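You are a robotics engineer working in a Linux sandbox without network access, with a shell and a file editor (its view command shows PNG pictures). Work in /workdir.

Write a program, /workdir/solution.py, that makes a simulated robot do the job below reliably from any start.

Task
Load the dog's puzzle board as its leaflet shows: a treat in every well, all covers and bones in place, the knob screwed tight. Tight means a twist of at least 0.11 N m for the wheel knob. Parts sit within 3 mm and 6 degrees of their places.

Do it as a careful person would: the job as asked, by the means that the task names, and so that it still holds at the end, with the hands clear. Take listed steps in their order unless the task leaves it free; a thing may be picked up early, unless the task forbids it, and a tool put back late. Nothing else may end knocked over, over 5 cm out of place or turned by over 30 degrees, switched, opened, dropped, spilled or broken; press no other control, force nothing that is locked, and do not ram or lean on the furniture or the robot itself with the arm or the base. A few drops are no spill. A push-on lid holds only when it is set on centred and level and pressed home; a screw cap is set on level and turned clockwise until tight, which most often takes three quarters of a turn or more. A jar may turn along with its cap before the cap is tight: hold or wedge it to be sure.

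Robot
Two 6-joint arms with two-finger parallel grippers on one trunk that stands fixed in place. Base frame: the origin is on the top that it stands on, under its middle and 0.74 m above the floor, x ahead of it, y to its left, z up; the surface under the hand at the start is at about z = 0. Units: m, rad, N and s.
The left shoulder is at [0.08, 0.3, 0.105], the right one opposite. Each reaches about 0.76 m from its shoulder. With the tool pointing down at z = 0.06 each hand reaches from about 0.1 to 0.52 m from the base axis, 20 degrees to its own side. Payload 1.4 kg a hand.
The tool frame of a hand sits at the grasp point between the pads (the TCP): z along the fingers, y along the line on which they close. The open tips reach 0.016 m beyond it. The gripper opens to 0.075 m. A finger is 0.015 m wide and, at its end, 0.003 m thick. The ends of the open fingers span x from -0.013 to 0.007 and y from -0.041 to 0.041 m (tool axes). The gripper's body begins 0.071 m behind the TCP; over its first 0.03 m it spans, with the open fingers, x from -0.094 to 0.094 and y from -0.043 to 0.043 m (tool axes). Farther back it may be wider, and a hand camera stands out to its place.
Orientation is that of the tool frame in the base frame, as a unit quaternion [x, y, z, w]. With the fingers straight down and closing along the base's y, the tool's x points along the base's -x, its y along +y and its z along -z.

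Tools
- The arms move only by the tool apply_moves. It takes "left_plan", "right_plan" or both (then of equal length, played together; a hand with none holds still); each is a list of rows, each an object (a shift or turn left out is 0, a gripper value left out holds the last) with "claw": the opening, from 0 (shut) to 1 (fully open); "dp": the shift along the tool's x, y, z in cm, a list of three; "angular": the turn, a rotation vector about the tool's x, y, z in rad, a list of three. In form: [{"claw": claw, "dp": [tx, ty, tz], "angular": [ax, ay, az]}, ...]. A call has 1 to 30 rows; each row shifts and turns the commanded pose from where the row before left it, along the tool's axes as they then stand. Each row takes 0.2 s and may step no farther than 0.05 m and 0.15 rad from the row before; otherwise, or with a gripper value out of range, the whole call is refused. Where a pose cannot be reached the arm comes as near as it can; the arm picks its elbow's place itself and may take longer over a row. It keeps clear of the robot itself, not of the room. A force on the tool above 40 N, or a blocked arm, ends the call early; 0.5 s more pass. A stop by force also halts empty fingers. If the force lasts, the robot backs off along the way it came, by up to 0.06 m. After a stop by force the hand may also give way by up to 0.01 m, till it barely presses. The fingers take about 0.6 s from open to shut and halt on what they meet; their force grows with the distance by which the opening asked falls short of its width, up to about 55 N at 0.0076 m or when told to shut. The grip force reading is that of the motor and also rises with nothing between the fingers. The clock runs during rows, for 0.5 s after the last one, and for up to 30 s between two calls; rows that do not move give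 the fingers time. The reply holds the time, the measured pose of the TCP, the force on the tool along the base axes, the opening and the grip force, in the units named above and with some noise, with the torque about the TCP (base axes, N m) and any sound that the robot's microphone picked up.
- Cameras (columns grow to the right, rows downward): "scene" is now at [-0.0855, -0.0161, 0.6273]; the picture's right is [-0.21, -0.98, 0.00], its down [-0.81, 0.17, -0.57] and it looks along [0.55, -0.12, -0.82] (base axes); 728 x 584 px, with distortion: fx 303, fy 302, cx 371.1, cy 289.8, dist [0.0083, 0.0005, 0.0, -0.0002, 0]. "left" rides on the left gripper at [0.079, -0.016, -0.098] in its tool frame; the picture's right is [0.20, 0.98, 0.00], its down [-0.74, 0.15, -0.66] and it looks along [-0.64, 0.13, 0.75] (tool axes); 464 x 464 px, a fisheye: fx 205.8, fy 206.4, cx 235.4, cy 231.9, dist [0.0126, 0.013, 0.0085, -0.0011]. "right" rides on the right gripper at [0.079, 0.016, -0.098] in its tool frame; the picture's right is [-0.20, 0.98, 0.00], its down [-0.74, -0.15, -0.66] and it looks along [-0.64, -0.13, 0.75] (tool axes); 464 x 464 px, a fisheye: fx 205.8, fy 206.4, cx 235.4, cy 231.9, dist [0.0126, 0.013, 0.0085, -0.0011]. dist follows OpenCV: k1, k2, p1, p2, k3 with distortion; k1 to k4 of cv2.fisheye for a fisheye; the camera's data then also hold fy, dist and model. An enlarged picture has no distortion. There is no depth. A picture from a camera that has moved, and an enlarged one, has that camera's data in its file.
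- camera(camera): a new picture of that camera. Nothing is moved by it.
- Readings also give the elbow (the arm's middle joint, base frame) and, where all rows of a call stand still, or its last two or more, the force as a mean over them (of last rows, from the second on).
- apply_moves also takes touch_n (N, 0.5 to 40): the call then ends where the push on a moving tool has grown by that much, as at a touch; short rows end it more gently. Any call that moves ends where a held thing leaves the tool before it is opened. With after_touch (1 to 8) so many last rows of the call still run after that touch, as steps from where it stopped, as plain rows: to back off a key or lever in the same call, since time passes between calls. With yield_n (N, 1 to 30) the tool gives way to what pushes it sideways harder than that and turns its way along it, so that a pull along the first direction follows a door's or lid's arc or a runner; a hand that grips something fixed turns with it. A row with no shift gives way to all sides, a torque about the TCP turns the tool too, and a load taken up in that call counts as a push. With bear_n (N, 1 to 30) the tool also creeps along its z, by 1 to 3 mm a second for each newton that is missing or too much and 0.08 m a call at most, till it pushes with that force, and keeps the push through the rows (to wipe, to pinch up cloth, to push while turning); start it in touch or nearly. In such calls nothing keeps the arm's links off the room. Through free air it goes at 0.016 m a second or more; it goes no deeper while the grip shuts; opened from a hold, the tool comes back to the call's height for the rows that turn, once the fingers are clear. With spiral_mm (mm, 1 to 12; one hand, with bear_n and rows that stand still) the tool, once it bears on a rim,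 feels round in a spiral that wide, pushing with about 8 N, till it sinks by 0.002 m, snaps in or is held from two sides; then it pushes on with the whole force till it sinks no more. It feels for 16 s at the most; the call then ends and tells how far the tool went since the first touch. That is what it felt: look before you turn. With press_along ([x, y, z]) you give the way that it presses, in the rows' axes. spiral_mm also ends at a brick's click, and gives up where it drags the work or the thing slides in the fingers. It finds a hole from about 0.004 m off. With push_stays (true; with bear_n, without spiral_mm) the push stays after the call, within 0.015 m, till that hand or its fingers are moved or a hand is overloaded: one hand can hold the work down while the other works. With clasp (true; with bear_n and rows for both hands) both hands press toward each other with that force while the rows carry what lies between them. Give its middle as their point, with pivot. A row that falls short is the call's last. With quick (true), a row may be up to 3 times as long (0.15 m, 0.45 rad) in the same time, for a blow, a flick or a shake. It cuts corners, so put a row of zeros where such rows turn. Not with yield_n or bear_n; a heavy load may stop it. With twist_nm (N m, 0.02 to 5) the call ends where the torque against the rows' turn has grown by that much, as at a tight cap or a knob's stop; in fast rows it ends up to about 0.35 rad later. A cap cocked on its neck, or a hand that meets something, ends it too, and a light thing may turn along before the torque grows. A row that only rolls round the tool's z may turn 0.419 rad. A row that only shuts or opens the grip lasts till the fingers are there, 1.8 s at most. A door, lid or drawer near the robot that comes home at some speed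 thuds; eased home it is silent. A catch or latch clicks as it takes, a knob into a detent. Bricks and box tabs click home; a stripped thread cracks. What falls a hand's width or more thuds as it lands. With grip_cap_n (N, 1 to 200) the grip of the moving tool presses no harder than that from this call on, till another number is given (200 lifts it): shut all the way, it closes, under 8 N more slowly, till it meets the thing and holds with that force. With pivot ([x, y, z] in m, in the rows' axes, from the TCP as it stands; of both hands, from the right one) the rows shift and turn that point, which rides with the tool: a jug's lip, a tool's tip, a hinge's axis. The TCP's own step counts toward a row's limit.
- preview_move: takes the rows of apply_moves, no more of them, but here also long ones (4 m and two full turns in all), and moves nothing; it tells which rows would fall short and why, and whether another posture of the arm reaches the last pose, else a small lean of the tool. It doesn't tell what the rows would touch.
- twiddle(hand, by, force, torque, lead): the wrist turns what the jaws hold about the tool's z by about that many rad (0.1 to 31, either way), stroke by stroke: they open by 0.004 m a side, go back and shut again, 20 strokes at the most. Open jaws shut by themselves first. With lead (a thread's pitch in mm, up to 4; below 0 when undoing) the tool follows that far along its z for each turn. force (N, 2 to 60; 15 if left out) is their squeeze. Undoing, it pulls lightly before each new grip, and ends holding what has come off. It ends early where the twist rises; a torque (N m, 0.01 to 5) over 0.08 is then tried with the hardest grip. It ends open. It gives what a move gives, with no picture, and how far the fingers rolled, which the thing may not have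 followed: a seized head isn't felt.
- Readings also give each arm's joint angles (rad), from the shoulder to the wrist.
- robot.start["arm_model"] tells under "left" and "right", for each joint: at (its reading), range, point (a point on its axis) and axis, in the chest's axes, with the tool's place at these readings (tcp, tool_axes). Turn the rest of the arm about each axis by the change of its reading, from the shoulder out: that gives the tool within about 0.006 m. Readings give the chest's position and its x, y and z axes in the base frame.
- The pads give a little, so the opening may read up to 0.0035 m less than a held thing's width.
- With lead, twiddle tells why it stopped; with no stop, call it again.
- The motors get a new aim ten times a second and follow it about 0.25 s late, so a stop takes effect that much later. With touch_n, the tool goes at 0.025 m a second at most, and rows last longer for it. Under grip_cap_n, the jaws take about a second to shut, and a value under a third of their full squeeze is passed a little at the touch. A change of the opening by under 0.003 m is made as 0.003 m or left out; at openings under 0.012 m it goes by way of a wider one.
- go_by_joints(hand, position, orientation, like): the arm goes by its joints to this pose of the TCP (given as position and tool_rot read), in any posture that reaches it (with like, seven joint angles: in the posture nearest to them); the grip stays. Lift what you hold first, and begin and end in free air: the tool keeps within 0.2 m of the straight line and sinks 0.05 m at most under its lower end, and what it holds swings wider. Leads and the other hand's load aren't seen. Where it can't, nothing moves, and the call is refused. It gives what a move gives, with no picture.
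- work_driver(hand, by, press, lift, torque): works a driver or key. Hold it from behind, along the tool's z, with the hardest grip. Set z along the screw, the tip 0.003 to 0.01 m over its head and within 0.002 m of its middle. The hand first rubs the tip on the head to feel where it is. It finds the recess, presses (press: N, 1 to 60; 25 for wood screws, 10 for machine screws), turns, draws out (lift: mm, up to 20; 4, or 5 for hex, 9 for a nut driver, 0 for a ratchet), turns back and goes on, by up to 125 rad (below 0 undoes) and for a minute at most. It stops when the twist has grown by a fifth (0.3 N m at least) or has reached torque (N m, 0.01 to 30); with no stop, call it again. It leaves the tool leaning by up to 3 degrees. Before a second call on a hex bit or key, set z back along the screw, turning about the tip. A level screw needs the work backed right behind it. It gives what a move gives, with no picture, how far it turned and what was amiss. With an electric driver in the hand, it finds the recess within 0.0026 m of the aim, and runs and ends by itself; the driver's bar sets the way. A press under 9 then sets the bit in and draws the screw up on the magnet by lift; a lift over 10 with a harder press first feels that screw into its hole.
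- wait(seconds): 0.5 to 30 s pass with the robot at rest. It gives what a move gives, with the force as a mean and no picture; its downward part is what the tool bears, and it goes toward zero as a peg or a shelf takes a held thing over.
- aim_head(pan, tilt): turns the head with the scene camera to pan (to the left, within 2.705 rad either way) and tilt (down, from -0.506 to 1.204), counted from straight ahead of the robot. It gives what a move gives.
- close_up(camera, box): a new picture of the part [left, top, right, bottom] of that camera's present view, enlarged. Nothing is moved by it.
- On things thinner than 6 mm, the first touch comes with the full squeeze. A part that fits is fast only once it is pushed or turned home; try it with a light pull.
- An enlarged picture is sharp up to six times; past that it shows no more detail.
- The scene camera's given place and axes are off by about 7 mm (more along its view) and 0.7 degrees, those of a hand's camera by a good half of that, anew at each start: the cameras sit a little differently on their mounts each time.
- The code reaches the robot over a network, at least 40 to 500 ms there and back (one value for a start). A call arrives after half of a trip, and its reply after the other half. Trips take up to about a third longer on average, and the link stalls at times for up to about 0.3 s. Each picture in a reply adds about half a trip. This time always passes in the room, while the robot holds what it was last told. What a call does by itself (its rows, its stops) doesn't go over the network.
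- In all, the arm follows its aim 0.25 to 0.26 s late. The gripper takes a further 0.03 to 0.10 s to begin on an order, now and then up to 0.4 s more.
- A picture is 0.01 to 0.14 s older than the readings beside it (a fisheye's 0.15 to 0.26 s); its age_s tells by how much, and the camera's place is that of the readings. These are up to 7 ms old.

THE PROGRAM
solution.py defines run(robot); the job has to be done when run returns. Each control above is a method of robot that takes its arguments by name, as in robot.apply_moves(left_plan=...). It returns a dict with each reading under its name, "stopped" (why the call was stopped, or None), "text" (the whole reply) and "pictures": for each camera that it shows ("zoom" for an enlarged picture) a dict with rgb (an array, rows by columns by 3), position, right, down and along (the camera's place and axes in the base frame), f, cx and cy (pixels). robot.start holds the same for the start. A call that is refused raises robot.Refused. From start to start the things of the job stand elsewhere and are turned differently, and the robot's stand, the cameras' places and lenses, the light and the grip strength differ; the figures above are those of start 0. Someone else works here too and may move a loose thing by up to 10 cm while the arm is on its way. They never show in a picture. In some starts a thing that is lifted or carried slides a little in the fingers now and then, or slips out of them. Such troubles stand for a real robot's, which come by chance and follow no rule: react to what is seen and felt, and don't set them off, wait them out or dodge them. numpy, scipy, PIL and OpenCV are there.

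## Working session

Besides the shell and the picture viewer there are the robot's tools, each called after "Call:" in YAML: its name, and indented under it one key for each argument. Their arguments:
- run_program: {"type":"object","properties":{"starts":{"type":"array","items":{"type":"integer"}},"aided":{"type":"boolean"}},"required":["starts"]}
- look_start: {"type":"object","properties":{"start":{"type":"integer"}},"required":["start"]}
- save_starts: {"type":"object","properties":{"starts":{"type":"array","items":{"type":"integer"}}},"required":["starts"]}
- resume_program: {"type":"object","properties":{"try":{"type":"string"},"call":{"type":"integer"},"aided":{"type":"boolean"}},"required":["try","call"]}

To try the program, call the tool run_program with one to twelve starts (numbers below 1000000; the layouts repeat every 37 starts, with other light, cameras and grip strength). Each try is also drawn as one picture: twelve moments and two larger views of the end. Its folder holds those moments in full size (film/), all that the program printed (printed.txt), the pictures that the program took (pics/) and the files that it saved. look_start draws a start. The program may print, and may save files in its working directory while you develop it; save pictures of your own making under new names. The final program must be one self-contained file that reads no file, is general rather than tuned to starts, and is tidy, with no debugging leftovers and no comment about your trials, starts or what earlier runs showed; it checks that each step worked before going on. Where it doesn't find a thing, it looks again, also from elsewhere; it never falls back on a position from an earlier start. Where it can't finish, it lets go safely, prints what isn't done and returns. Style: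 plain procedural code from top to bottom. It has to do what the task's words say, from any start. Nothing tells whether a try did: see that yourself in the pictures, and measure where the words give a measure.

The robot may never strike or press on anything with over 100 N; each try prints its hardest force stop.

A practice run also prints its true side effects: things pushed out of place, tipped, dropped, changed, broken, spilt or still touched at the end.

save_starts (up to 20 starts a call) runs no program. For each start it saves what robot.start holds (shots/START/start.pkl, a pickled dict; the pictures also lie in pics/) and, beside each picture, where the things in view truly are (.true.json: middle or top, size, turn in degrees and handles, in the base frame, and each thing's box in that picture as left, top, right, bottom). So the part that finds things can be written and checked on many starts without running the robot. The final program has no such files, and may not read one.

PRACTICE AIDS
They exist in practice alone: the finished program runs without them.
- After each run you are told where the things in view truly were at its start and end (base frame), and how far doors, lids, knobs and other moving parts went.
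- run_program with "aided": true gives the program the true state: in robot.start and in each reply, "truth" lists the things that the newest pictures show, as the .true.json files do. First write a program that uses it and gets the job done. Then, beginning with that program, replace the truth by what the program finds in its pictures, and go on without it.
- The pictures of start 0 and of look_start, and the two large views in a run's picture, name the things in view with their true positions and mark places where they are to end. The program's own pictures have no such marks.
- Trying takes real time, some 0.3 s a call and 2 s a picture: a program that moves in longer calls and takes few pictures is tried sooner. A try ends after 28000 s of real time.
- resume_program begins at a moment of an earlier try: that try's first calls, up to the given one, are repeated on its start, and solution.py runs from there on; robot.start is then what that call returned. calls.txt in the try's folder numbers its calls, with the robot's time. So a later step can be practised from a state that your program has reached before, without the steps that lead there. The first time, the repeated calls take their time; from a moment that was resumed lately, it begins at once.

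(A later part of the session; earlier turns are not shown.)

View /tmp/m0.png

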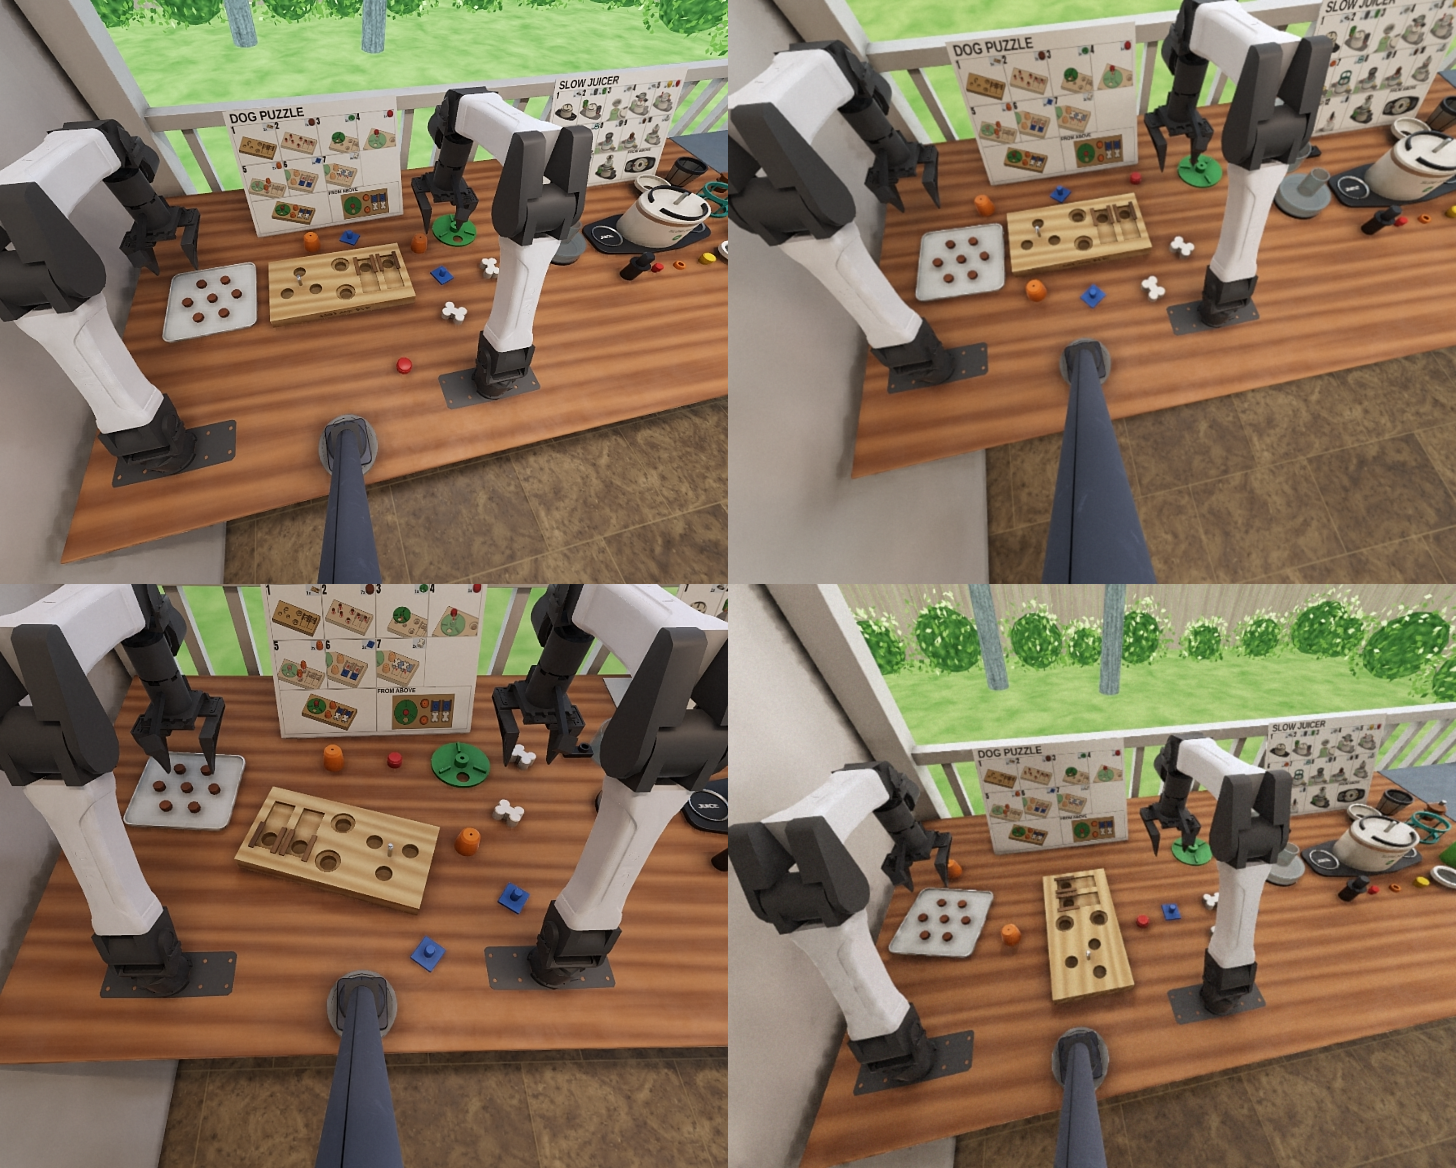

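View /tmp/m4.png

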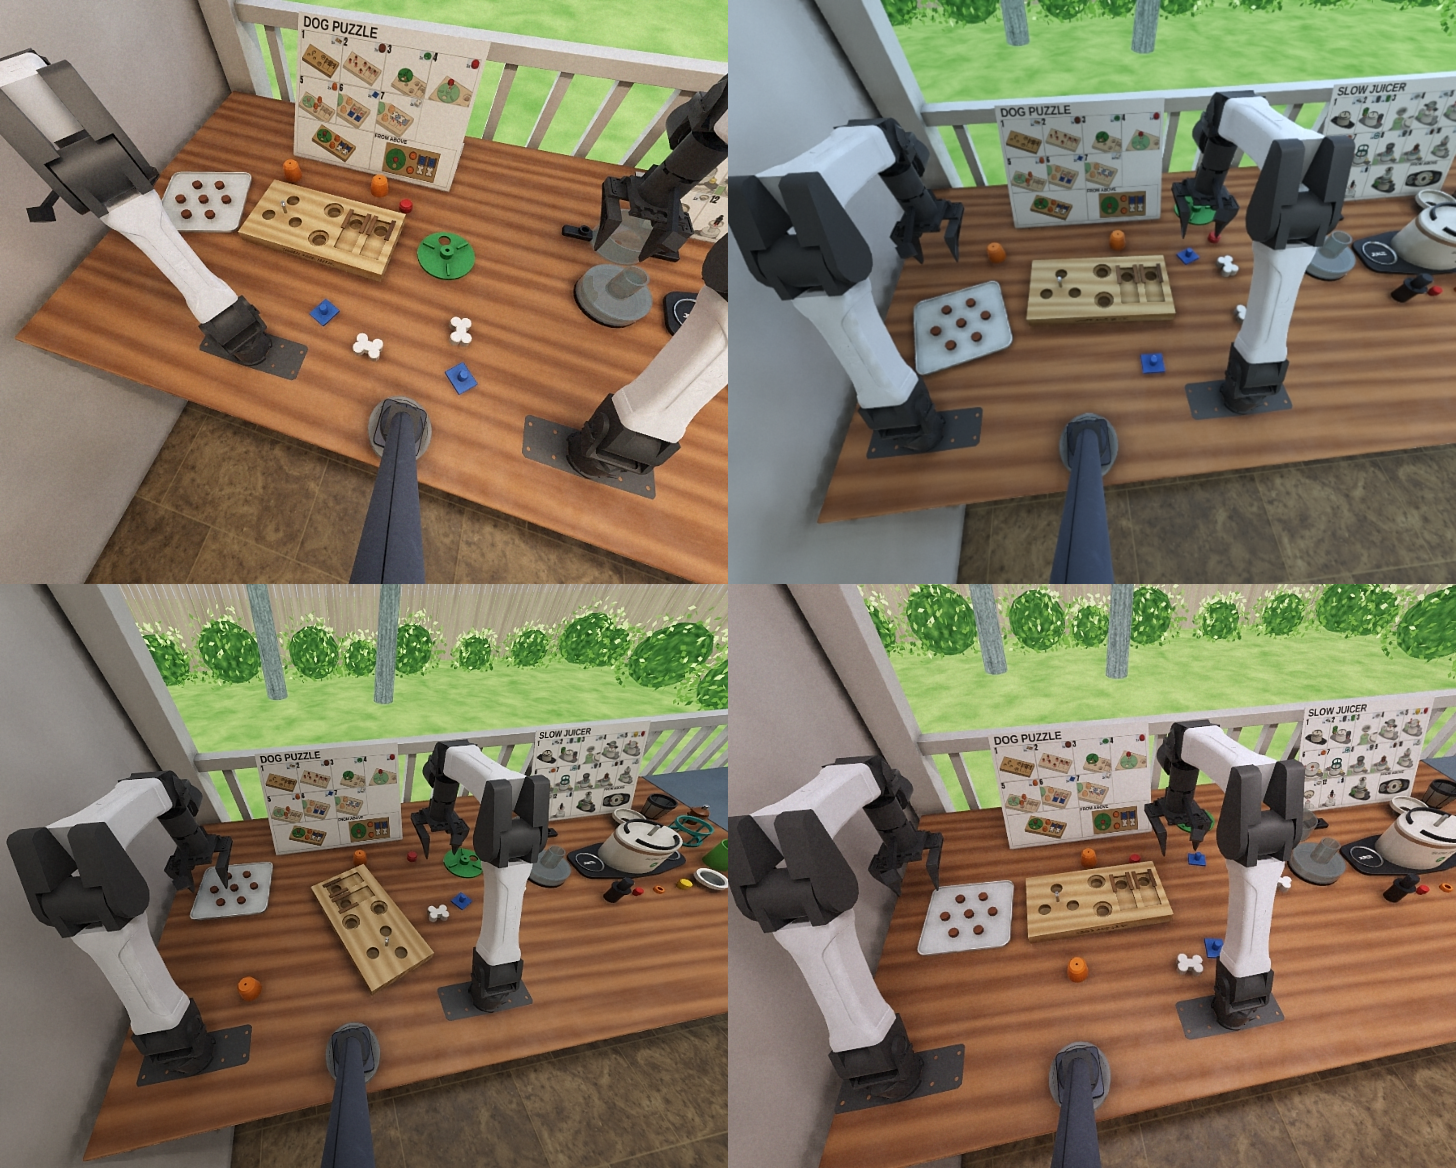

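View /tmp/m12.png

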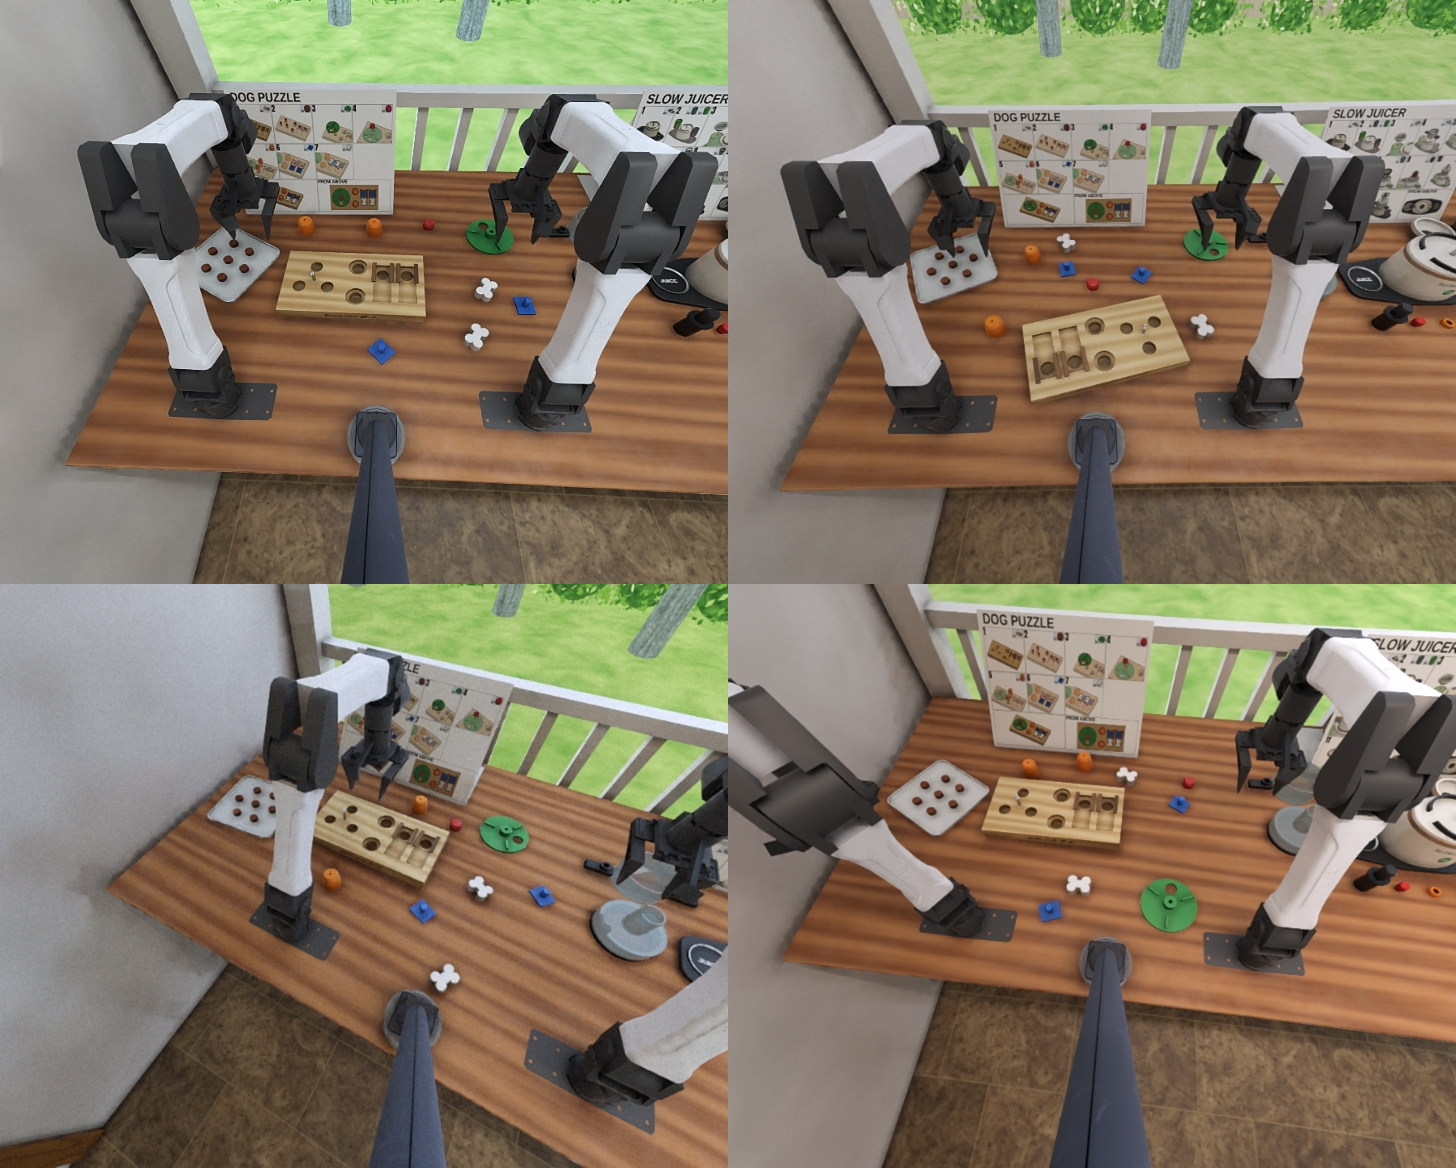

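```bash
cd /workdir; mkdir -p dev; cat > solution.py <<'E'
import numpy as np, time
def show(tag,r,t0):
    print('==',tag,'real',round(time.time()-t0,2),'pics',list(r.get('pictures',{}).keys()),'stopped',r['stopped'])
    print('   t',r['time_s'],r['right_position'],r['right_tool_rot'],r['right_joint angles'],r['right_contact_force'],r['right_grip_width'])
def run(robot):
    print([a for a in dir(robot) if not a.startswith('_')])
    t0=time.time(); r=robot.apply_moves(right_plan=[{}]); show('still',r,t0); print(r['text']); print(type(r['pictures']), r.keys())
    for i in range(6):
        t0=time.time(); r=robot.apply_moves(right_plan=[{'dp':[0,0.1,0]}]); show('y+1mm',r,t0)
    for i in range(6):
        t0=time.time(); r=robot.apply_moves(right_plan=[{'dp':[0,-0.1,0]}]); show('y-1mm',r,t0)
    for i in range(6):
        t0=time.time(); r=robot.apply_moves(right_plan=[{'dp':[0.1,0,0]}]); show('x+1mm',r,t0)
    for i in range(6):
        t0=time.time(); r=robot.apply_moves(right_plan=[{'dp':[0,0,0.1]}]); show('z+1mm',r,t0)
    t0=time.time(); r=robot.wait(seconds=2); show('wait',r,t0)
    t0=time.time(); r=robot.go_by_joints(hand='right',position=[0.35,-0.15,0.12],orientation=[0,1,0,0]); show('gbj',r,t0); print(r['text'])
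    t0=time.time(); r=robot.go_by_joints(hand='right',position=[0.35,-0.15,0.12],orientation=[0,1,0,0]); show('gbj',r,t0)
    t0=time.time(); r=robot.go_by_joints(hand='right',position=[0.35,-0.147,0.12],orientation=[0,1,0,0]); show('gbj',r,t0)
    t0=time.time(); r=robot.preview_move(right_plan=[{'dp':[-30,0,0]}]); print(r['text'],time.time()-t0, r.keys())
    t0=time.time(); r=robot.camera(camera='right'); print(r['text'],time.time()-t0, r.keys())
    t0=time.time(); r=robot.close_up(camera='right',box=[150,120,310,280]); print(r['text'],time.time()-t0)
    print({k:v for k,v in r['pictures']['zoom'].items() if k!='rgb'}, r['pictures']['zoom']['rgb'].shape)
    t0=time.time(); r=robot.aim_head(pan=0,tilt=1.1); show('aim',r,t0); print(r['text'])
E
```

```text
(no output)
```

Call:
run_program:
  starts: [0]

```text
start 0: the program ran to its end; ended at 30 s after 33 calls; force stops 0; side effects: none; picture: runs/003_start0/film.png
truly, at the start (base frame, m): puzzle board middle [0.36, -0.04, 0.033], turned -90.0 degrees; dog treat middle [0.381, 0.206, 0.01], turned -89.0 degrees; dog treat middle [0.428, 0.235, 0.01], turned -66.0 degrees; dog treat middle [0.427, 0.29, 0.01], turned -43.0 degrees; dog treat middle [0.379, 0.316, 0.01], turned -20.0 degrees; dog treat middle [0.332, 0.288, 0.01], turned 3.0 degrees; dog treat middle [0.333, 0.233, 0.01], turned 26.0 degrees; dog treat middle [0.38, 0.261, 0.01], turned 49.0 degrees; puzzle wheel middle [0.487, -0.388, 0.011], turned -97.0 degrees; hiding cup middle [0.445, -0.269, 0.021], turned 136.0 degrees; hiding cup middle [0.508, 0.014, 0.021], turned -22.0 degrees; puzzle slider middle [0.34, -0.298, 0.014], turned 112.0 degrees; locking bone middle [0.224, -0.284, 0.011], turned -40.0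 degrees; puzzle slider middle [0.516, -0.09, 0.014], turned -35.0 degrees; locking bone middle [0.332, -0.423, 0.011], turned 83.0 degrees; wheel knob middle [0.127, -0.138, 0.011], turned -36.0 degrees
truly, at the end (base frame, m): puzzle board middle [0.36, -0.04, 0.033], turned -90.0 degrees; dog treat middle [0.381, 0.206, 0.01], turned -89.0 degrees; dog treat middle [0.428, 0.235, 0.01], turned -66.0 degrees; dog treat middle [0.427, 0.29, 0.01], turned -43.0 degrees; dog treat middle [0.379, 0.316, 0.01], turned -20.0 degrees; dog treat middle [0.332, 0.288, 0.01], turned 3.0 degrees; dog treat middle [0.333, 0.233, 0.01], turned 26.0 degrees; dog treat middle [0.38, 0.261, 0.01], turned 49.0 degrees; puzzle wheel middle [0.487, -0.388, 0.011], turned -97.0 degrees; hiding cup middle [0.445, -0.269, 0.021], turned 136.0 degrees; hiding cup middle [0.508, 0.014, 0.021], turned -22.0 degrees; puzzle slider middle [0.34, -0.298, 0.014], turned 112.0 degrees; locking bone middle [0.224, -0.284, 0.011], turned -40.0 degrees; puzzle slider middle [0.516, -0.09, 0.014], turned -35.0 degrees; locking bone middle [0.332, -0.423, 0.011], turned 83.0 degrees; wheel knob middle [0.127, -0.138, 0.011], turned -36.0 degrees
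: 0.075
left_gripper_force: 0.0
left_joint angles: [0.005, 0.447, 0.0, 1.319, 1.393, 1.566, 0.007]
left_elbow: [0.1941, 0.2989, 0.343]
right_position: [0.3506, -0.1485, 0.1183]
right_tool_rot: [-0.001, 1.0, 0.001, -0.002]
right_contact_force: [3.3, 2.2, 0.1]
right_moment: [0.02, 0.0, 0.05]
right_grip_width: 0.075
right_gripper_force: 0.1
right_joint angles: [0.424, 0.372, 0.0, 1.41, 1.363, 1.567, 0.422]
right_elbow: [0.1649, -0.252, 0.3511]
chest position: [-0.0, -0.0, 0.105]
chest axes: [[1.0, 0.0, 0.0], [0.0, 1.0, 0.0], [0.0, 0.0, 1.0]]
head pan, tilt: [-0.213, 0.969]
== gbj real 0.43 pics [] stopped None
   t 27.2 [0.3505, -0.1483, 0.1182] [-0.001, 1.0, 0.001, -0.002] [0.424, 0.372, 0.0, 1.41, 1.363, 1.567, 0.421] [2.3, 0.5, 0.6] 0.075
== gbj real 0.7 pics [] stopped None
   t 28.1 [0.3495, -0.1469, 0.1188] [0.0, 1.0, 0.0, -0.002] [0.429, 0.372, 0.0, 1.408, 1.367, 1.567, 0.429] [4.6, 1.3, 0.4] 0.075
right hand would fall short: row 1 (row 1: joint 4 at its end (1 is at the shoulder); short by 0.226 m and 0.0 rad; no clear posture reaches the last pose from here) 0.14889740943908691 dict_keys(['stopped', 'text', 'right hand would fall short', 'pictures'])
taken 0.5538961887359619 dict_keys(['stopped', 'text', 'taken', 'pictures'])
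2.48 times; it has an f, cx and cy of its own 0.540386438369751
{'position': array([ 0.2712, -0.1315,  0.2175]), 'right': array([ 2.036e-01,  9.791e-01, -7.000e-04]), 'down': array([ 0.7415, -0.1537,  0.6531]), 'along': array([ 0.6394, -0.1334, -0.7573]), 'f': 511.1, 'cx': 249.2, 'cy': 330.5, 'age_s': 0.214} (464, 464, 3)
== aim real 0.65 pics [] stopped None
   t 30.2 [0.3498, -0.147, 0.1187] [0.0, 1.0, 0.001, -0.002] [0.428, 0.372, 0.0, 1.408, 1.365, 1.567, 0.429] [-0.8, -1.0, 0.2] 0.075
time_s: 30.2
left_position: [0.398, 0.2967, 0.1148]
left_tool_rot: [0.0, 1.0, -0.003, -0.009]
left_contact_force: [0.1, 0.1, 0.6]
left_moment: [0.0, -0.02, -0.04]
left_grip_width: 0.075
left_gripper_force: 0.1
left_joint angles: [0.007, 0.447, 0.0, 1.319, 1.393, 1.566, 0.007]
left_elbow: [0.1941, 0.2989, 0.343]
right_position: [0.3498, -0.147, 0.1187]
right_tool_rot: [0.0, 1.0, 0.001, -0.002]
right_contact_force: [-0.8, -1.0, 0.2]
right_moment: [-0.01, 0.04, 0.0]
right_grip_width: 0.075
right_gripper_force: 0.1
right_joint angles: [0.428, 0.372, 0.0, 1.408, 1.365, 1.567, 0.429]
right_elbow: [0.1649, -0.252, 0.3511]
chest position: [-0.0, -0.0, 0.105]
chest axes: [[1.0, 0.0, 0.0], [0.0, 1.0, 0.0], [0.0, 0.0, 1.0]]
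head pan, tilt: [0.002, 1.1]
```

```bash
cd /workdir; cat $(ls -d runs/* | tail -1)/printed.txt; ls $(ls -d runs/* | tail -1)/pics
```

```text
['Refused', 'start']
== still real 0.41 pics [] stopped None
   t 0.8 [0.396, -0.2962, 0.1222] [-0.001, 1.0, 0.002, -0.018] [0.007, 0.461, 0.0, 1.274, 1.443, 1.566, 0.005] [0.7, -0.1, -0.1] 0.075
time_s: 0.8
left_position: [0.398, 0.2966, 0.1149]
left_tool_rot: [0.0, 1.0, -0.003, -0.009]
left_contact_force: [1.2, -0.2, -0.5]
left_mean force: [0.36, 0.37, -0.04]
left_moment: [0.0, -0.01, -0.04]
left_grip_width: 0.075
left_gripper_force: 0.1
left_joint angles: [0.007, 0.447, 0.0, 1.319, 1.393, 1.566, 0.007]
left_elbow: [0.1941, 0.2989, 0.343]
right_position: [0.396, -0.2962, 0.1222]
right_tool_rot: [-0.001, 1.0, 0.002, -0.018]
right_contact_force: [0.7, -0.1, -0.1]
right_mean force: [-0.1, 0.12, 0.14]
right_moment: [0.01, 0.02, 0.0]
right_grip_width: 0.075
right_gripper_force: 0.1
right_joint angles: [0.007, 0.461, 0.0, 1.274, 1.443, 1.566, 0.005]
right_elbow: [0.1971, -0.2988, 0.342]
right joints allow a turn about the tool's z of: [2.094, -2.094]
chest position: [-0.0, -0.0, 0.105]
chest axes: [[1.0, 0.0, 0.0], [0.0, 1.0, 0.0], [0.0, 0.0, 1.0]]
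head pan, tilt: [-0.213, 0.969]
<class 'dict'> dict_keys(['stopped', 'text', 'time_s', 'left_position', 'left_tool_rot', 'left_contact_force', 'left_mean force', 'left_moment', 'left_grip_width', 'left_gripper_force', 'left_joint angles', 'left_elbow', 'right_position', 'right_tool_rot', 'right_contact_force', 'right_mean force', 'right_moment', 'right_grip_width', 'right_gripper_force', 'right_joint angles', 'right_elbow', "right joints allow a turn about the tool's z of", 'chest position', 'chest axes', 'head pan, tilt', 'pictures'])
== y+1mm real 0.42 pics [] stopped None
   t 1.7 [0.396, -0.296, 0.1222] [-0.001, 1.0, 0.002, -0.018] [0.009, 0.461, 0.0, 1.274, 1.443, 1.566, 0.007] [-1.2, 0.3, 0.1] 0.075
== y+1mm real 0.43 pics [] stopped None
   t 2.6 [0.3961, -0.2956, 0.1222] [-0.001, 1.0, 0.002, -0.018] [0.01, 0.461, 0.0, 1.274, 1.443, 1.566, 0.007] [-0.8, -0.9, 0.5] 0.075
== y+1mm real 0.42 pics [] stopped None
   t 3.5 [0.3955, -0.2944, 0.1217] [-0.001, 1.0, 0.003, -0.019] [0.012, 0.461, 0.0, 1.276, 1.443, 1.566, 0.01] [-6.0, -0.3, -2.0] 0.075
== y+1mm real 0.42 pics [] stopped None
   t 4.4 [0.3957, -0.2937, 0.1219] [-0.001, 1.0, 0.002, -0.019] [0.014, 0.461, 0.0, 1.276, 1.443, 1.566, 0.012] [-0.7, 0.5, 0.4] 0.075
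== y+1mm real 0.42 pics [] stopped None
   t 5.3 [0.3956, -0.2926, 0.122] [-0.001, 1.0, 0.002, -0.019] [0.017, 0.461, 0.0, 1.276, 1.443, 1.566, 0.016] [-0.5, -0.6, 0.1] 0.075
== y+1mm real 0.87 pics [] stopped None
   t 6.2 [0.3956, -0.2916, 0.1219] [-0.001, 1.0, 0.002, -0.019] [0.021, 0.461, 0.0, 1.276, 1.443, 1.566, 0.017] [0.5, -0.3, 0.5] 0.075
== y-1mm real 0.42 pics [] stopped None
   t 7.1 [0.3956, -0.2919, 0.1219] [-0.001, 1.0, 0.002, -0.019] [0.019, 0.461, 0.0, 1.276, 1.443, 1.566, 0.017] [1.8, -0.8, 0.1] 0.075
== y-1mm real 0.42 pics [] stopped None
   t 8.0 [0.3955, -0.2927, 0.1216] [0.0, 1.0, 0.002, -0.019] [0.017, 0.459, 0.0, 1.278, 1.443, 1.566, 0.017] [1.8, -0.4, 1.9] 0.075
== y-1mm real 0.42 pics [] stopped None
   t 8.9 [0.3954, -0.2931, 0.1216] [0.0, 1.0, 0.002, -0.02] [0.016, 0.461, 0.0, 1.278, 1.443, 1.566, 0.016] [0.1, 0.8, -0.6] 0.075
== y-1mm real 0.43 pics [] stopped None
   t 9.8 [0.3956, -0.2941, 0.1218] [-0.001, 1.0, 0.002, -0.018] [0.014, 0.461, 0.0, 1.278, 1.442, 1.566, 0.012] [-0.1, 0.8, 0.2] 0.075
== y-1mm real 0.42 pics [] stopped None
   t 10.7 [0.3956, -0.2941, 0.1218] [-0.001, 1.0, 0.002, -0.019] [0.014, 0.461, 0.0, 1.278, 1.443, 1.566, 0.012] [0.9, 0.2, 0.3] 0.075
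== y-1mm real 0.69 pics [] stopped None
   t 11.6 [0.3958, -0.2952, 0.1219] [-0.001, 1.0, 0.002, -0.019] [0.01, 0.461, 0.0, 1.276, 1.443, 1.566, 0.01] [-0.4, 1.2, -0.8] 0.075
== x+1mm real 0.42 pics [] stopped None
   t 12.5 [0.3945, -0.2957, 0.1208] [-0.001, 1.0, 0.002, -0.02] [0.009, 0.457, 0.0, 1.285, 1.44, 1.566, 0.007] [5.1, -0.2, 0.8] 0.075
== x+1mm real 0.42 pics [] stopped None
   t 13.4 [0.3933, -0.296, 0.1205] [-0.001, 1.0, 0.002, -0.021] [0.009, 0.454, 0.0, 1.292, 1.438, 1.566, 0.007] [2.4, 0.2, 0.2] 0.075
== x+1mm real 0.43 pics [] stopped None
   t 14.3 [0.3921, -0.2961, 0.1205] [-0.001, 1.0, 0.002, -0.021] [0.009, 0.449, 0.0, 1.3, 1.435, 1.566, 0.007] [2.2, 1.1, 0.4] 0.075
== x+1mm real 0.42 pics [] stopped None
   t 15.2 [0.3921, -0.2961, 0.1204] [-0.001, 1.0, 0.002, -0.021] [0.009, 0.449, 0.0, 1.3, 1.435, 1.566, 0.007] [1.0, 0.7, 0.5] 0.075
== x+1mm real 0.42 pics [] stopped None
   t 16.1 [0.3912, -0.2959, 0.1211] [-0.001, 1.0, 0.002, -0.02] [0.009, 0.443, 0.0, 1.304, 1.435, 1.566, 0.007] [2.2, 0.7, 0.4] 0.075
== x+1mm real 0.68 pics [] stopped None
   t 17.0 [0.3894, -0.2961, 0.121] [-0.001, 1.0, 0.002, -0.021] [0.009, 0.436, 0.0, 1.316, 1.431, 1.566, 0.007] [3.6, -0.4, 1.3] 0.075
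== z+1mm real 0.4 pics [] stopped None
   t 17.9 [0.3888, -0.295, 0.119] [-0.002, 1.0, 0.003, -0.022] [0.012, 0.436, 0.0, 1.321, 1.428, 1.566, 0.009] [-4.3, -1.4, -2.4] 0.075
== z+1mm real 0.41 pics [] stopped None
   t 18.8 [0.3895, -0.2965, 0.1194] [-0.001, 1.0, 0.002, -0.021] [0.009, 0.436, 0.0, 1.321, 1.424, 1.566, 0.007] [0.7, 0.5, 0.8] 0.075
== z+1mm real 0.41 pics [] stopped None
   t 19.7 [0.3895, -0.2957, 0.1182] [-0.001, 1.0, 0.002, -0.021] [0.009, 0.436, 0.0, 1.326, 1.421, 1.566, 0.007] [1.6, 0.3, 0.2] 0.075
== z+1mm real 0.42 pics [] stopped None
   t 20.6 [0.3894, -0.2957, 0.1182] [-0.001, 1.0, 0.002, -0.021] [0.009, 0.436, 0.0, 1.326, 1.421, 1.566, 0.007] [1.1, 1.1, 0.8] 0.075
== z+1mm real 0.41 pics [] stopped None
   t 21.5 [0.3893, -0.2959, 0.117] [-0.002, 1.0, 0.003, -0.021] [0.009, 0.436, 0.0, 1.332, 1.417, 1.566, 0.007] [1.7, 0.5, 0.5] 0.075
== z+1mm real 0.7 pics [] stopped None
   t 22.4 [0.3893, -0.2957, 0.116] [-0.002, 1.0, 0.003, -0.021] [0.01, 0.436, 0.0, 1.337, 1.412, 1.566, 0.007] [2.1, 0.1, 0.6] 0.075
== wait real 1.16 pics [] stopped None
   t 25.1 [0.3893, -0.2957, 0.116] [-0.002, 1.0, 0.003, -0.021] [0.01, 0.436, 0.0, 1.337, 1.412, 1.566, 0.007] [1.7, -0.3, 0.2] 0.075
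== gbj real 0.6 pics [] stopped None
   t 26.3 [0.3506, -0.1485, 0.1183] [-0.001, 1.0, 0.001, -0.002] [0.424, 0.372, 0.0, 1.41, 1.363, 1.567, 0.422] [3.3, 2.2, 0.1] 0.075
time_s: 26.3
left_position: [0.398, 0.297, 0.1149]
left_tool_rot: [0.0, 1.0, -0.003, -0.009]
left_contact_force: [0.9, -0.2, 0.8]
left_moment: [0.0, -0.03, 0.02]
left_grip_width: 0.075
left_gripper_force: 0.0
left_joint angles: [0.005, 0.447, 0.0, 1.319, 1.393, 1.566, 0.007]
left_elbow: [0.1941, 0.2989, 0.343]
right_position: [0.3506, -0.1485, 0.1183]
right_tool_rot: [-0.001, 1.0, 0.001, -0.002]
right_contact_force: [3.3, 2.2, 0.1]
right_moment: [0.02, 0.0, 0.05]
right_grip_width: 0.075
right_gripper_force: 0.1
right_joint angles: [0.424, 0.372, 0.0, 1.41, 1.363, 1.567, 0.422]
right_elbow: [0.1649, -0.252, 0.3511]
chest position: [-0.0, -0.0, 0.105]
chest axes: [[1.0, 0.0, 0.0], [0.0, 1.0, 0.0], [0.0, 0.0, 1.0]]
head pan, tilt: [-0.213, 0.969]
== gbj real 0.43 pics [] stopped None
   t 27.2 [0.3505, -0.1483, 0.1182] [-0.001, 1.0, 0.001, -0.002] [0.424, 0.372, 0.0, 1.41, 1.363, 1.567, 0.421] [2.3, 0.5, 0.6] 0.075
== gbj real 0.7 pics [] stopped None
   t 28.1 [0.3495, -0.1469, 0.1188] [0.0, 1.0, 0.0, -0.002] [0.429, 0.372, 0.0, 1.408, 1.367, 1.567, 0.429] [4.6, 1.3, 0.4] 0.075
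right hand would fall short: row 1 (row 1: joint 4 at its end (1 is at the shoulder); short by 0.226 m and 0.0 rad; no clear posture reaches the last pose from here) 0.14889740943908691 dict_keys(['stopped', 'text', 'right hand would fall short', 'pictures'])
taken 0.5538961887359619 dict_keys(['stopped', 'text', 'taken', 'pictures'])
2.48 times; it has an f, cx and cy of its own 0.540386438369751
{'position': array([ 0.2712, -0.1315,  0.2175]), 'right': array([ 2.036e-01,  9.791e-01, -7.000e-04]), 'down': array([ 0.7415, -0.1537,  0.6531]), 'along': array([ 0.6394, -0.1334, -0.7573]), 'f': 511.1, 'cx': 249.2, 'cy': 330.5, 'age_s': 0.214} (464, 464, 3)
== aim real 0.65 pics [] stopped None
   t 30.2 [0.3498, -0.147, 0.1187] [0.0, 1.0, 0.001, -0.002] [0.428, 0.372, 0.0, 1.408, 1.365, 1.567, 0.429] [-0.8, -1.0, 0.2] 0.075
time_s: 30.2
left_position: [0.398, 0.2967, 0.1148]
left_tool_rot: [0.0, 1.0, -0.003, -0.009]
left_contact_force: [0.1, 0.1, 0.6]
left_moment: [0.0, -0.02, -0.04]
left_grip_width: 0.075
left_gripper_force: 0.1
left_joint angles: [0.007, 0.447, 0.0, 1.319, 1.393, 1.566, 0.007]
left_elbow: [0.1941, 0.2989, 0.343]
right_position: [0.3498, -0.147, 0.1187]
right_tool_rot: [0.0, 1.0, 0.001, -0.002]
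right_contact_force: [-0.8, -1.0, 0.2]
right_moment: [-0.01, 0.04, 0.0]
right_grip_width: 0.075
right_gripper_force: 0.1
right_joint angles: [0.428, 0.372, 0.0, 1.408, 1.365, 1.567, 0.429]
right_elbow: [0.1649, -0.252, 0.3511]
chest position: [-0.0, -0.0, 0.105]
chest axes: [[1.0, 0.0, 0.0], [0.0, 1.0, 0.0], [0.0, 0.0, 1.0]]
head pan, tilt: [0.002, 1.1]
000_left.json
000_left.png
000_right.json
000_right.png
000_scene.json
000_scene.png
036_right.json
036_right.png
037_zoom.json
037_zoom.png
```

```bash
cd /workdir; cat > dev/top.py <<'E'
import pickle,numpy as np,cv2,sys
from PIL import Image
def proj(p,X):
    Rm=np.array([p['right'],p['down'],p['along']]); c=(X-p['position'])@Rm.T
    x=c[...,0]/c[...,2]; y=c[...,1]/c[...,2]
    if 'dist' in p:
        r2=x*x+y*y; k=p['dist']; s=1+k[0]*r2+k[1]*r2*r2; x=x*s;y=y*s
    return np.stack([p['f']*x+p['cx'],p.get('fy',p['f'])*y+p['cy']],-1)
ims=[]
for s in map(int,sys.argv[1:]):
    st=pickle.load(open(f'shots/{s}/start.pkl','rb')); p=st['pictures']['scene']
    xs=np.arange(0.9,-0.15,-0.002); ys=np.arange(0.9,-0.9,-0.002)
    X=np.stack([*np.meshgrid(xs,ys,indexing='ij'),np.zeros((len(xs),len(ys)))],-1)
    uv=proj(p,X).astype(np.float32)
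    im=cv2.remap(p['rgb'],uv[...,0],uv[...,1],cv2.INTER_LINEAR)
    for x in np.arange(0,0.9,0.1):
        r=int((0.9-x)/0.002); im[r,::4]=(255,255,0); cv2.putText(im,f'{x:.1f}',(0,r),0,0.4,(255,255,0))
    for y in np.arange(-0.8,0.9,0.1):
        c=int((0.9-y)/0.002); im[::4,c]=(255,255,0); cv2.putText(im,f'{y:.1f}',(c,520),0,0.4,(255,255,0))
    cv2.putText(im,str(s),(30,30),0,1,(255,0,0),2)
    ims.append(im)
Image.fromarray(np.vstack([np.hstack(ims[i:i+2]) for i in range(0,len(ims),2)])).save('/tmp/top.png')
E
python3 dev/top.py 0 4 7 14 16 19
```

```text
(no output)
```

View /tmp/top.png

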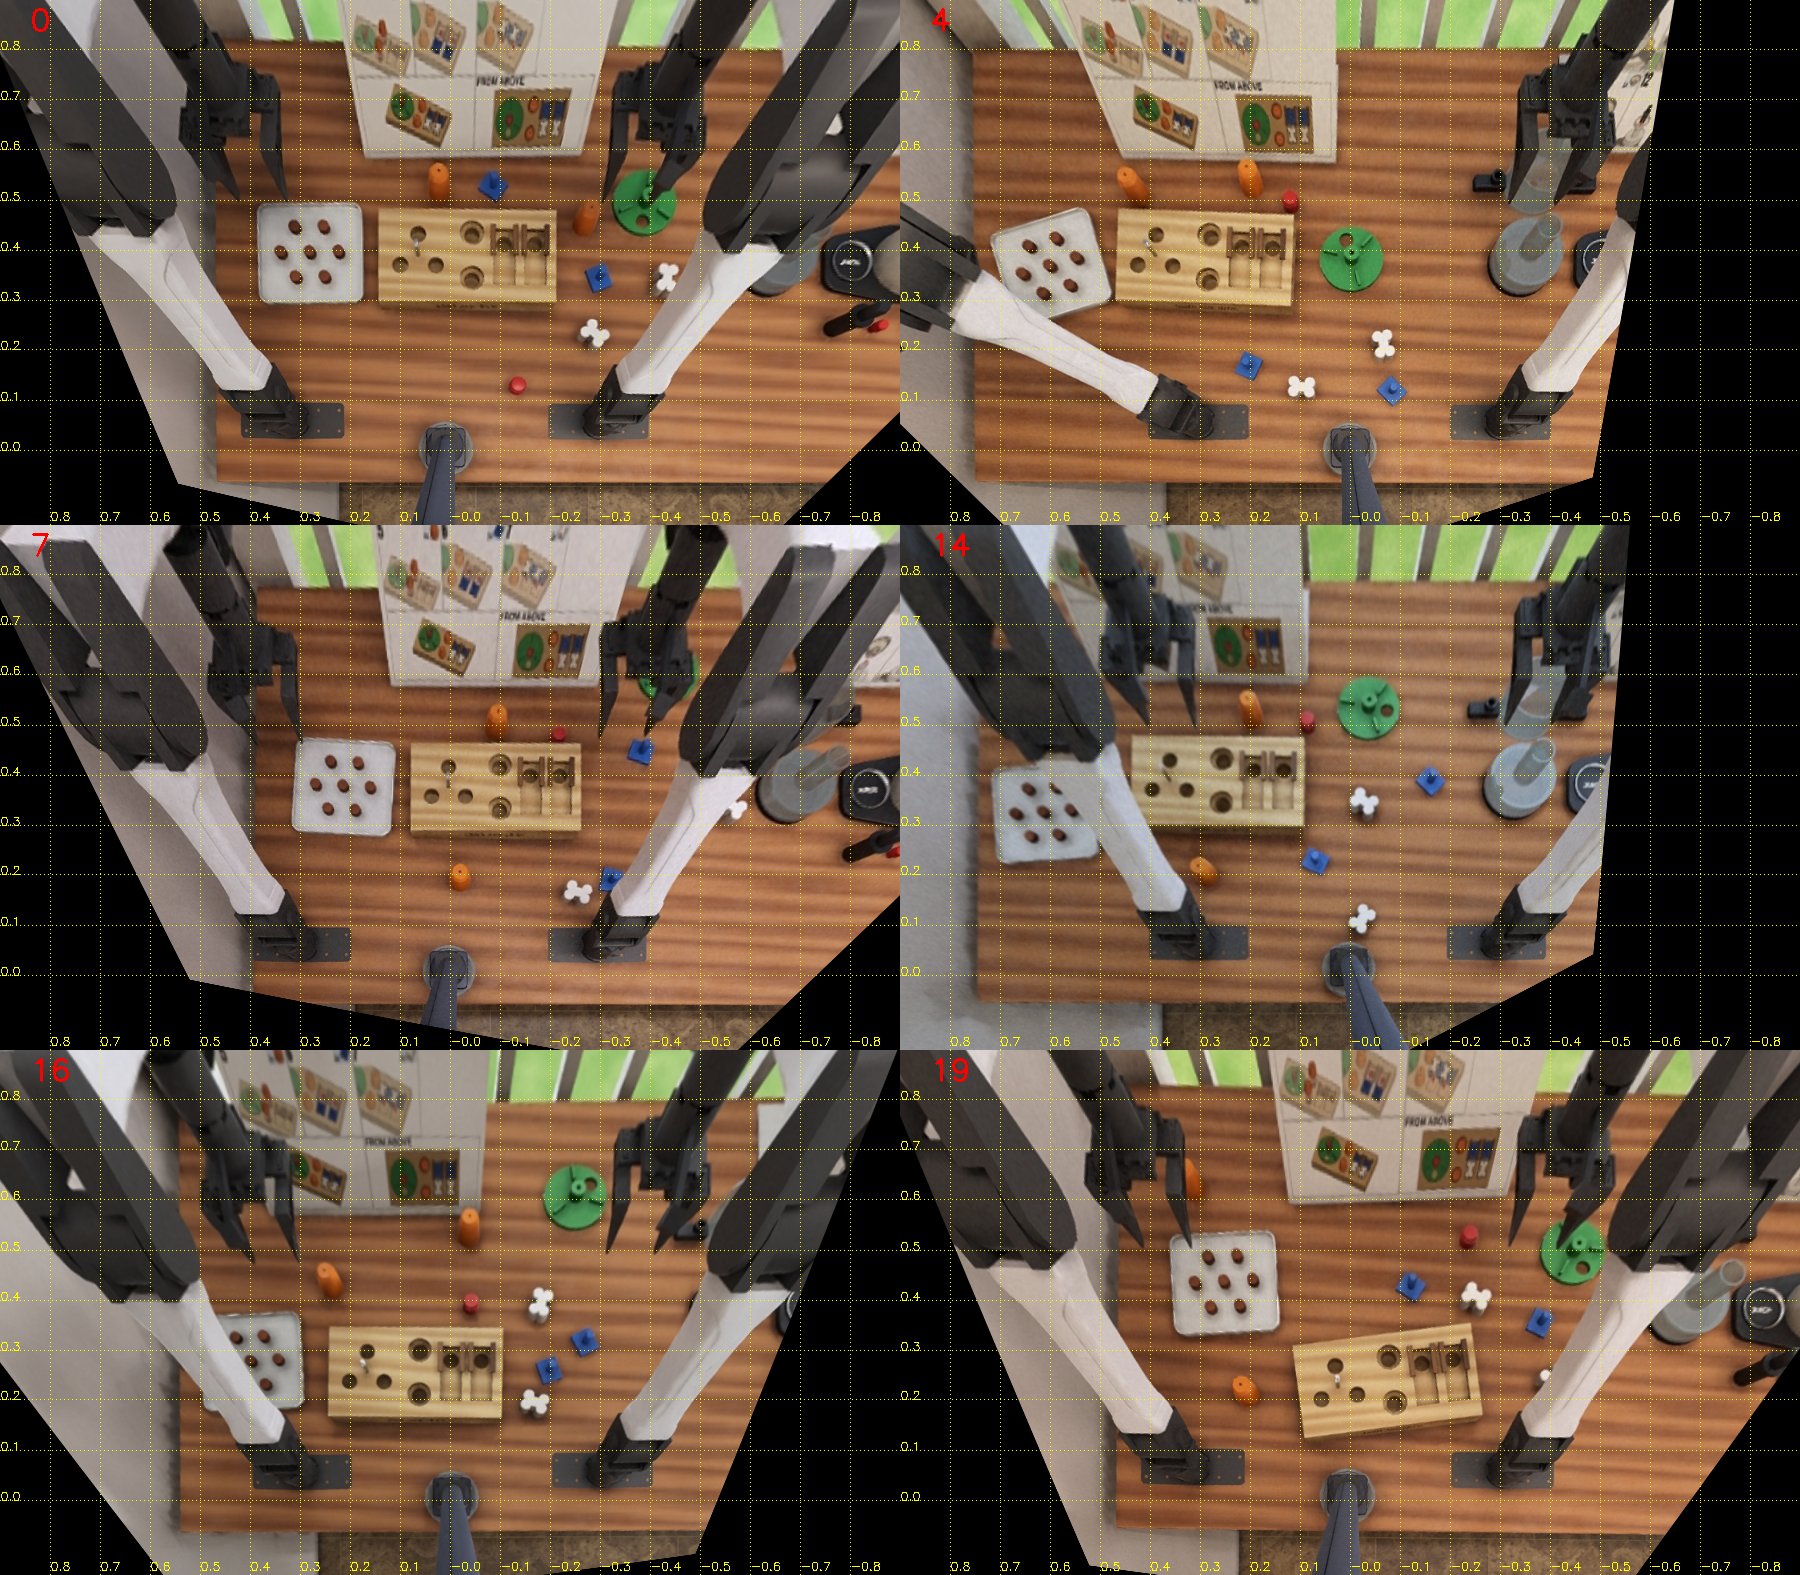

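```bash
cd /workdir; cat > dev/leaf.py <<'E'
import pickle,numpy as np
st=pickle.load(open('shots/0/start.pkl','rb')); p=st['pictures']['scene']
def ray(u,v): 
    d=np.array([(u-p['cx'])/p['f'],(v-p['cy'])/p['fy'],1]); return d@np.array([p['right'],p['down'],p['along']])
C=p['position']
# from zoom 001: box 215,90..415,240
import json
z=json.load(open('runs/002_start0/pics/001_zoom.json'))
def rz(u,v):
    d=np.array([(u-z['cx'])/z['f'],(v-z['cy'])/z['f'],1]); return d@np.array([z['right'],z['down'],z['along']])
B=[C+rz(*q)*(-C[2]/rz(*q)[2]) for q in [(155,551),(684,470)]]
print(B)
for q,b in zip([(28,97),(659,36)],B):
    d=rz(*q); t=(b[1]-C[1])/d[1]; print(C+t*d)
a,b=rz(28,97),rz(659,36)
from scipy.optimize import least_squares
r=least_squares(lambda t:(a*t[0]-b*t[1])-(B[0]-B[1]),[1,1]); print(C+a*r.x[0],C+b*r.x[1],r.fun)
for h in ['left','right']:
    m=st['arm_model'][h]
    from scipy.spatial.transform import Rotation as R
    P=np.array(m['point']);A=np.array(m['axis']);tcp=np.array(m['tcp']);T=np.array(m['tool_axes']).T
    for i in range(7):
        if i==2: continue
        Q=R.from_rotvec(-A[i]*m['at'][i]).as_matrix(); o=P[i].copy()
        P[i+1:]=(P[i+1:]-o)@Q.T+o; A[i+1:]=A[i+1:]@Q.T; tcp=Q@(tcp-o)+o; T=Q@T
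    print(h);print(P.round(4));print(A.round(4));print(tcp.round(4));print(T.round(4))
E
python3 dev/leaf.py
```

```text
[array([0.58585398, 0.16988408, 0.        ]), array([ 0.58796155, -0.26051438,  0.        ])]
[0.73726163 0.16988408 0.2696544 ]
[ 0.73936473 -0.26051438  0.26728601]
[0.73773839 0.16999185 0.26944715] [ 0.73897833 -0.26039989  0.26745466] [ 8.67636508e-04 -6.72277487e-06  1.99249863e-03]
left
[[ 0.06    0.3    -0.0409]
 [ 0.08    0.3     0.    ]
 [ 0.08    0.3     0.    ]
 [ 0.08    0.2999  0.264 ]
 [ 0.02    0.3     0.5091]
 [-0.0195  0.3     0.583 ]
 [ 0.02    0.2647  0.583 ]]
[[ 0.e+00  0.e+00 -1.e+00]
 [ 1.e-04  1.e+00  0.e+00]
 [ 0.e+00  0.e+00  0.e+00]
 [ 1.e-04  1.e+00 -0.e+00]
 [ 1.e-04  1.e+00  0.e+00]
 [-1.e+00  1.e-04 -1.e-04]
 [ 0.e+00  1.e+00 -1.e-04]]
[0.064  0.1337 0.583 ]
[[ 1.e+00 -1.e-04 -0.e+00]
 [-0.e+00  1.e-04 -1.e+00]
 [ 1.e-04  1.e+00  1.e-04]]
right
[[ 0.06   -0.3    -0.0409]
 [ 0.08   -0.2999  0.    ]
 [ 0.08   -0.2999  0.    ]
 [ 0.08   -0.2999  0.264 ]
 [ 0.02   -0.2999  0.509 ]
 [-0.0195 -0.3     0.5831]
 [ 0.02   -0.2647  0.583 ]]
[[ 0.  0.  1.]
 [ 0.  1.  0.]
 [ 0.  0.  0.]
 [ 0.  1. -0.]
 [ 0.  1. -0.]
 [ 1. -0.  0.]
 [-0.  1.  0.]]
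[ 0.064  -0.1337  0.583 ]
[[ 1.e+00  1.e-04 -0.e+00]
 [ 0.e+00  1.e-04  1.e+00]
 [ 1.e-04 -1.e+00  0.e+00]]
```

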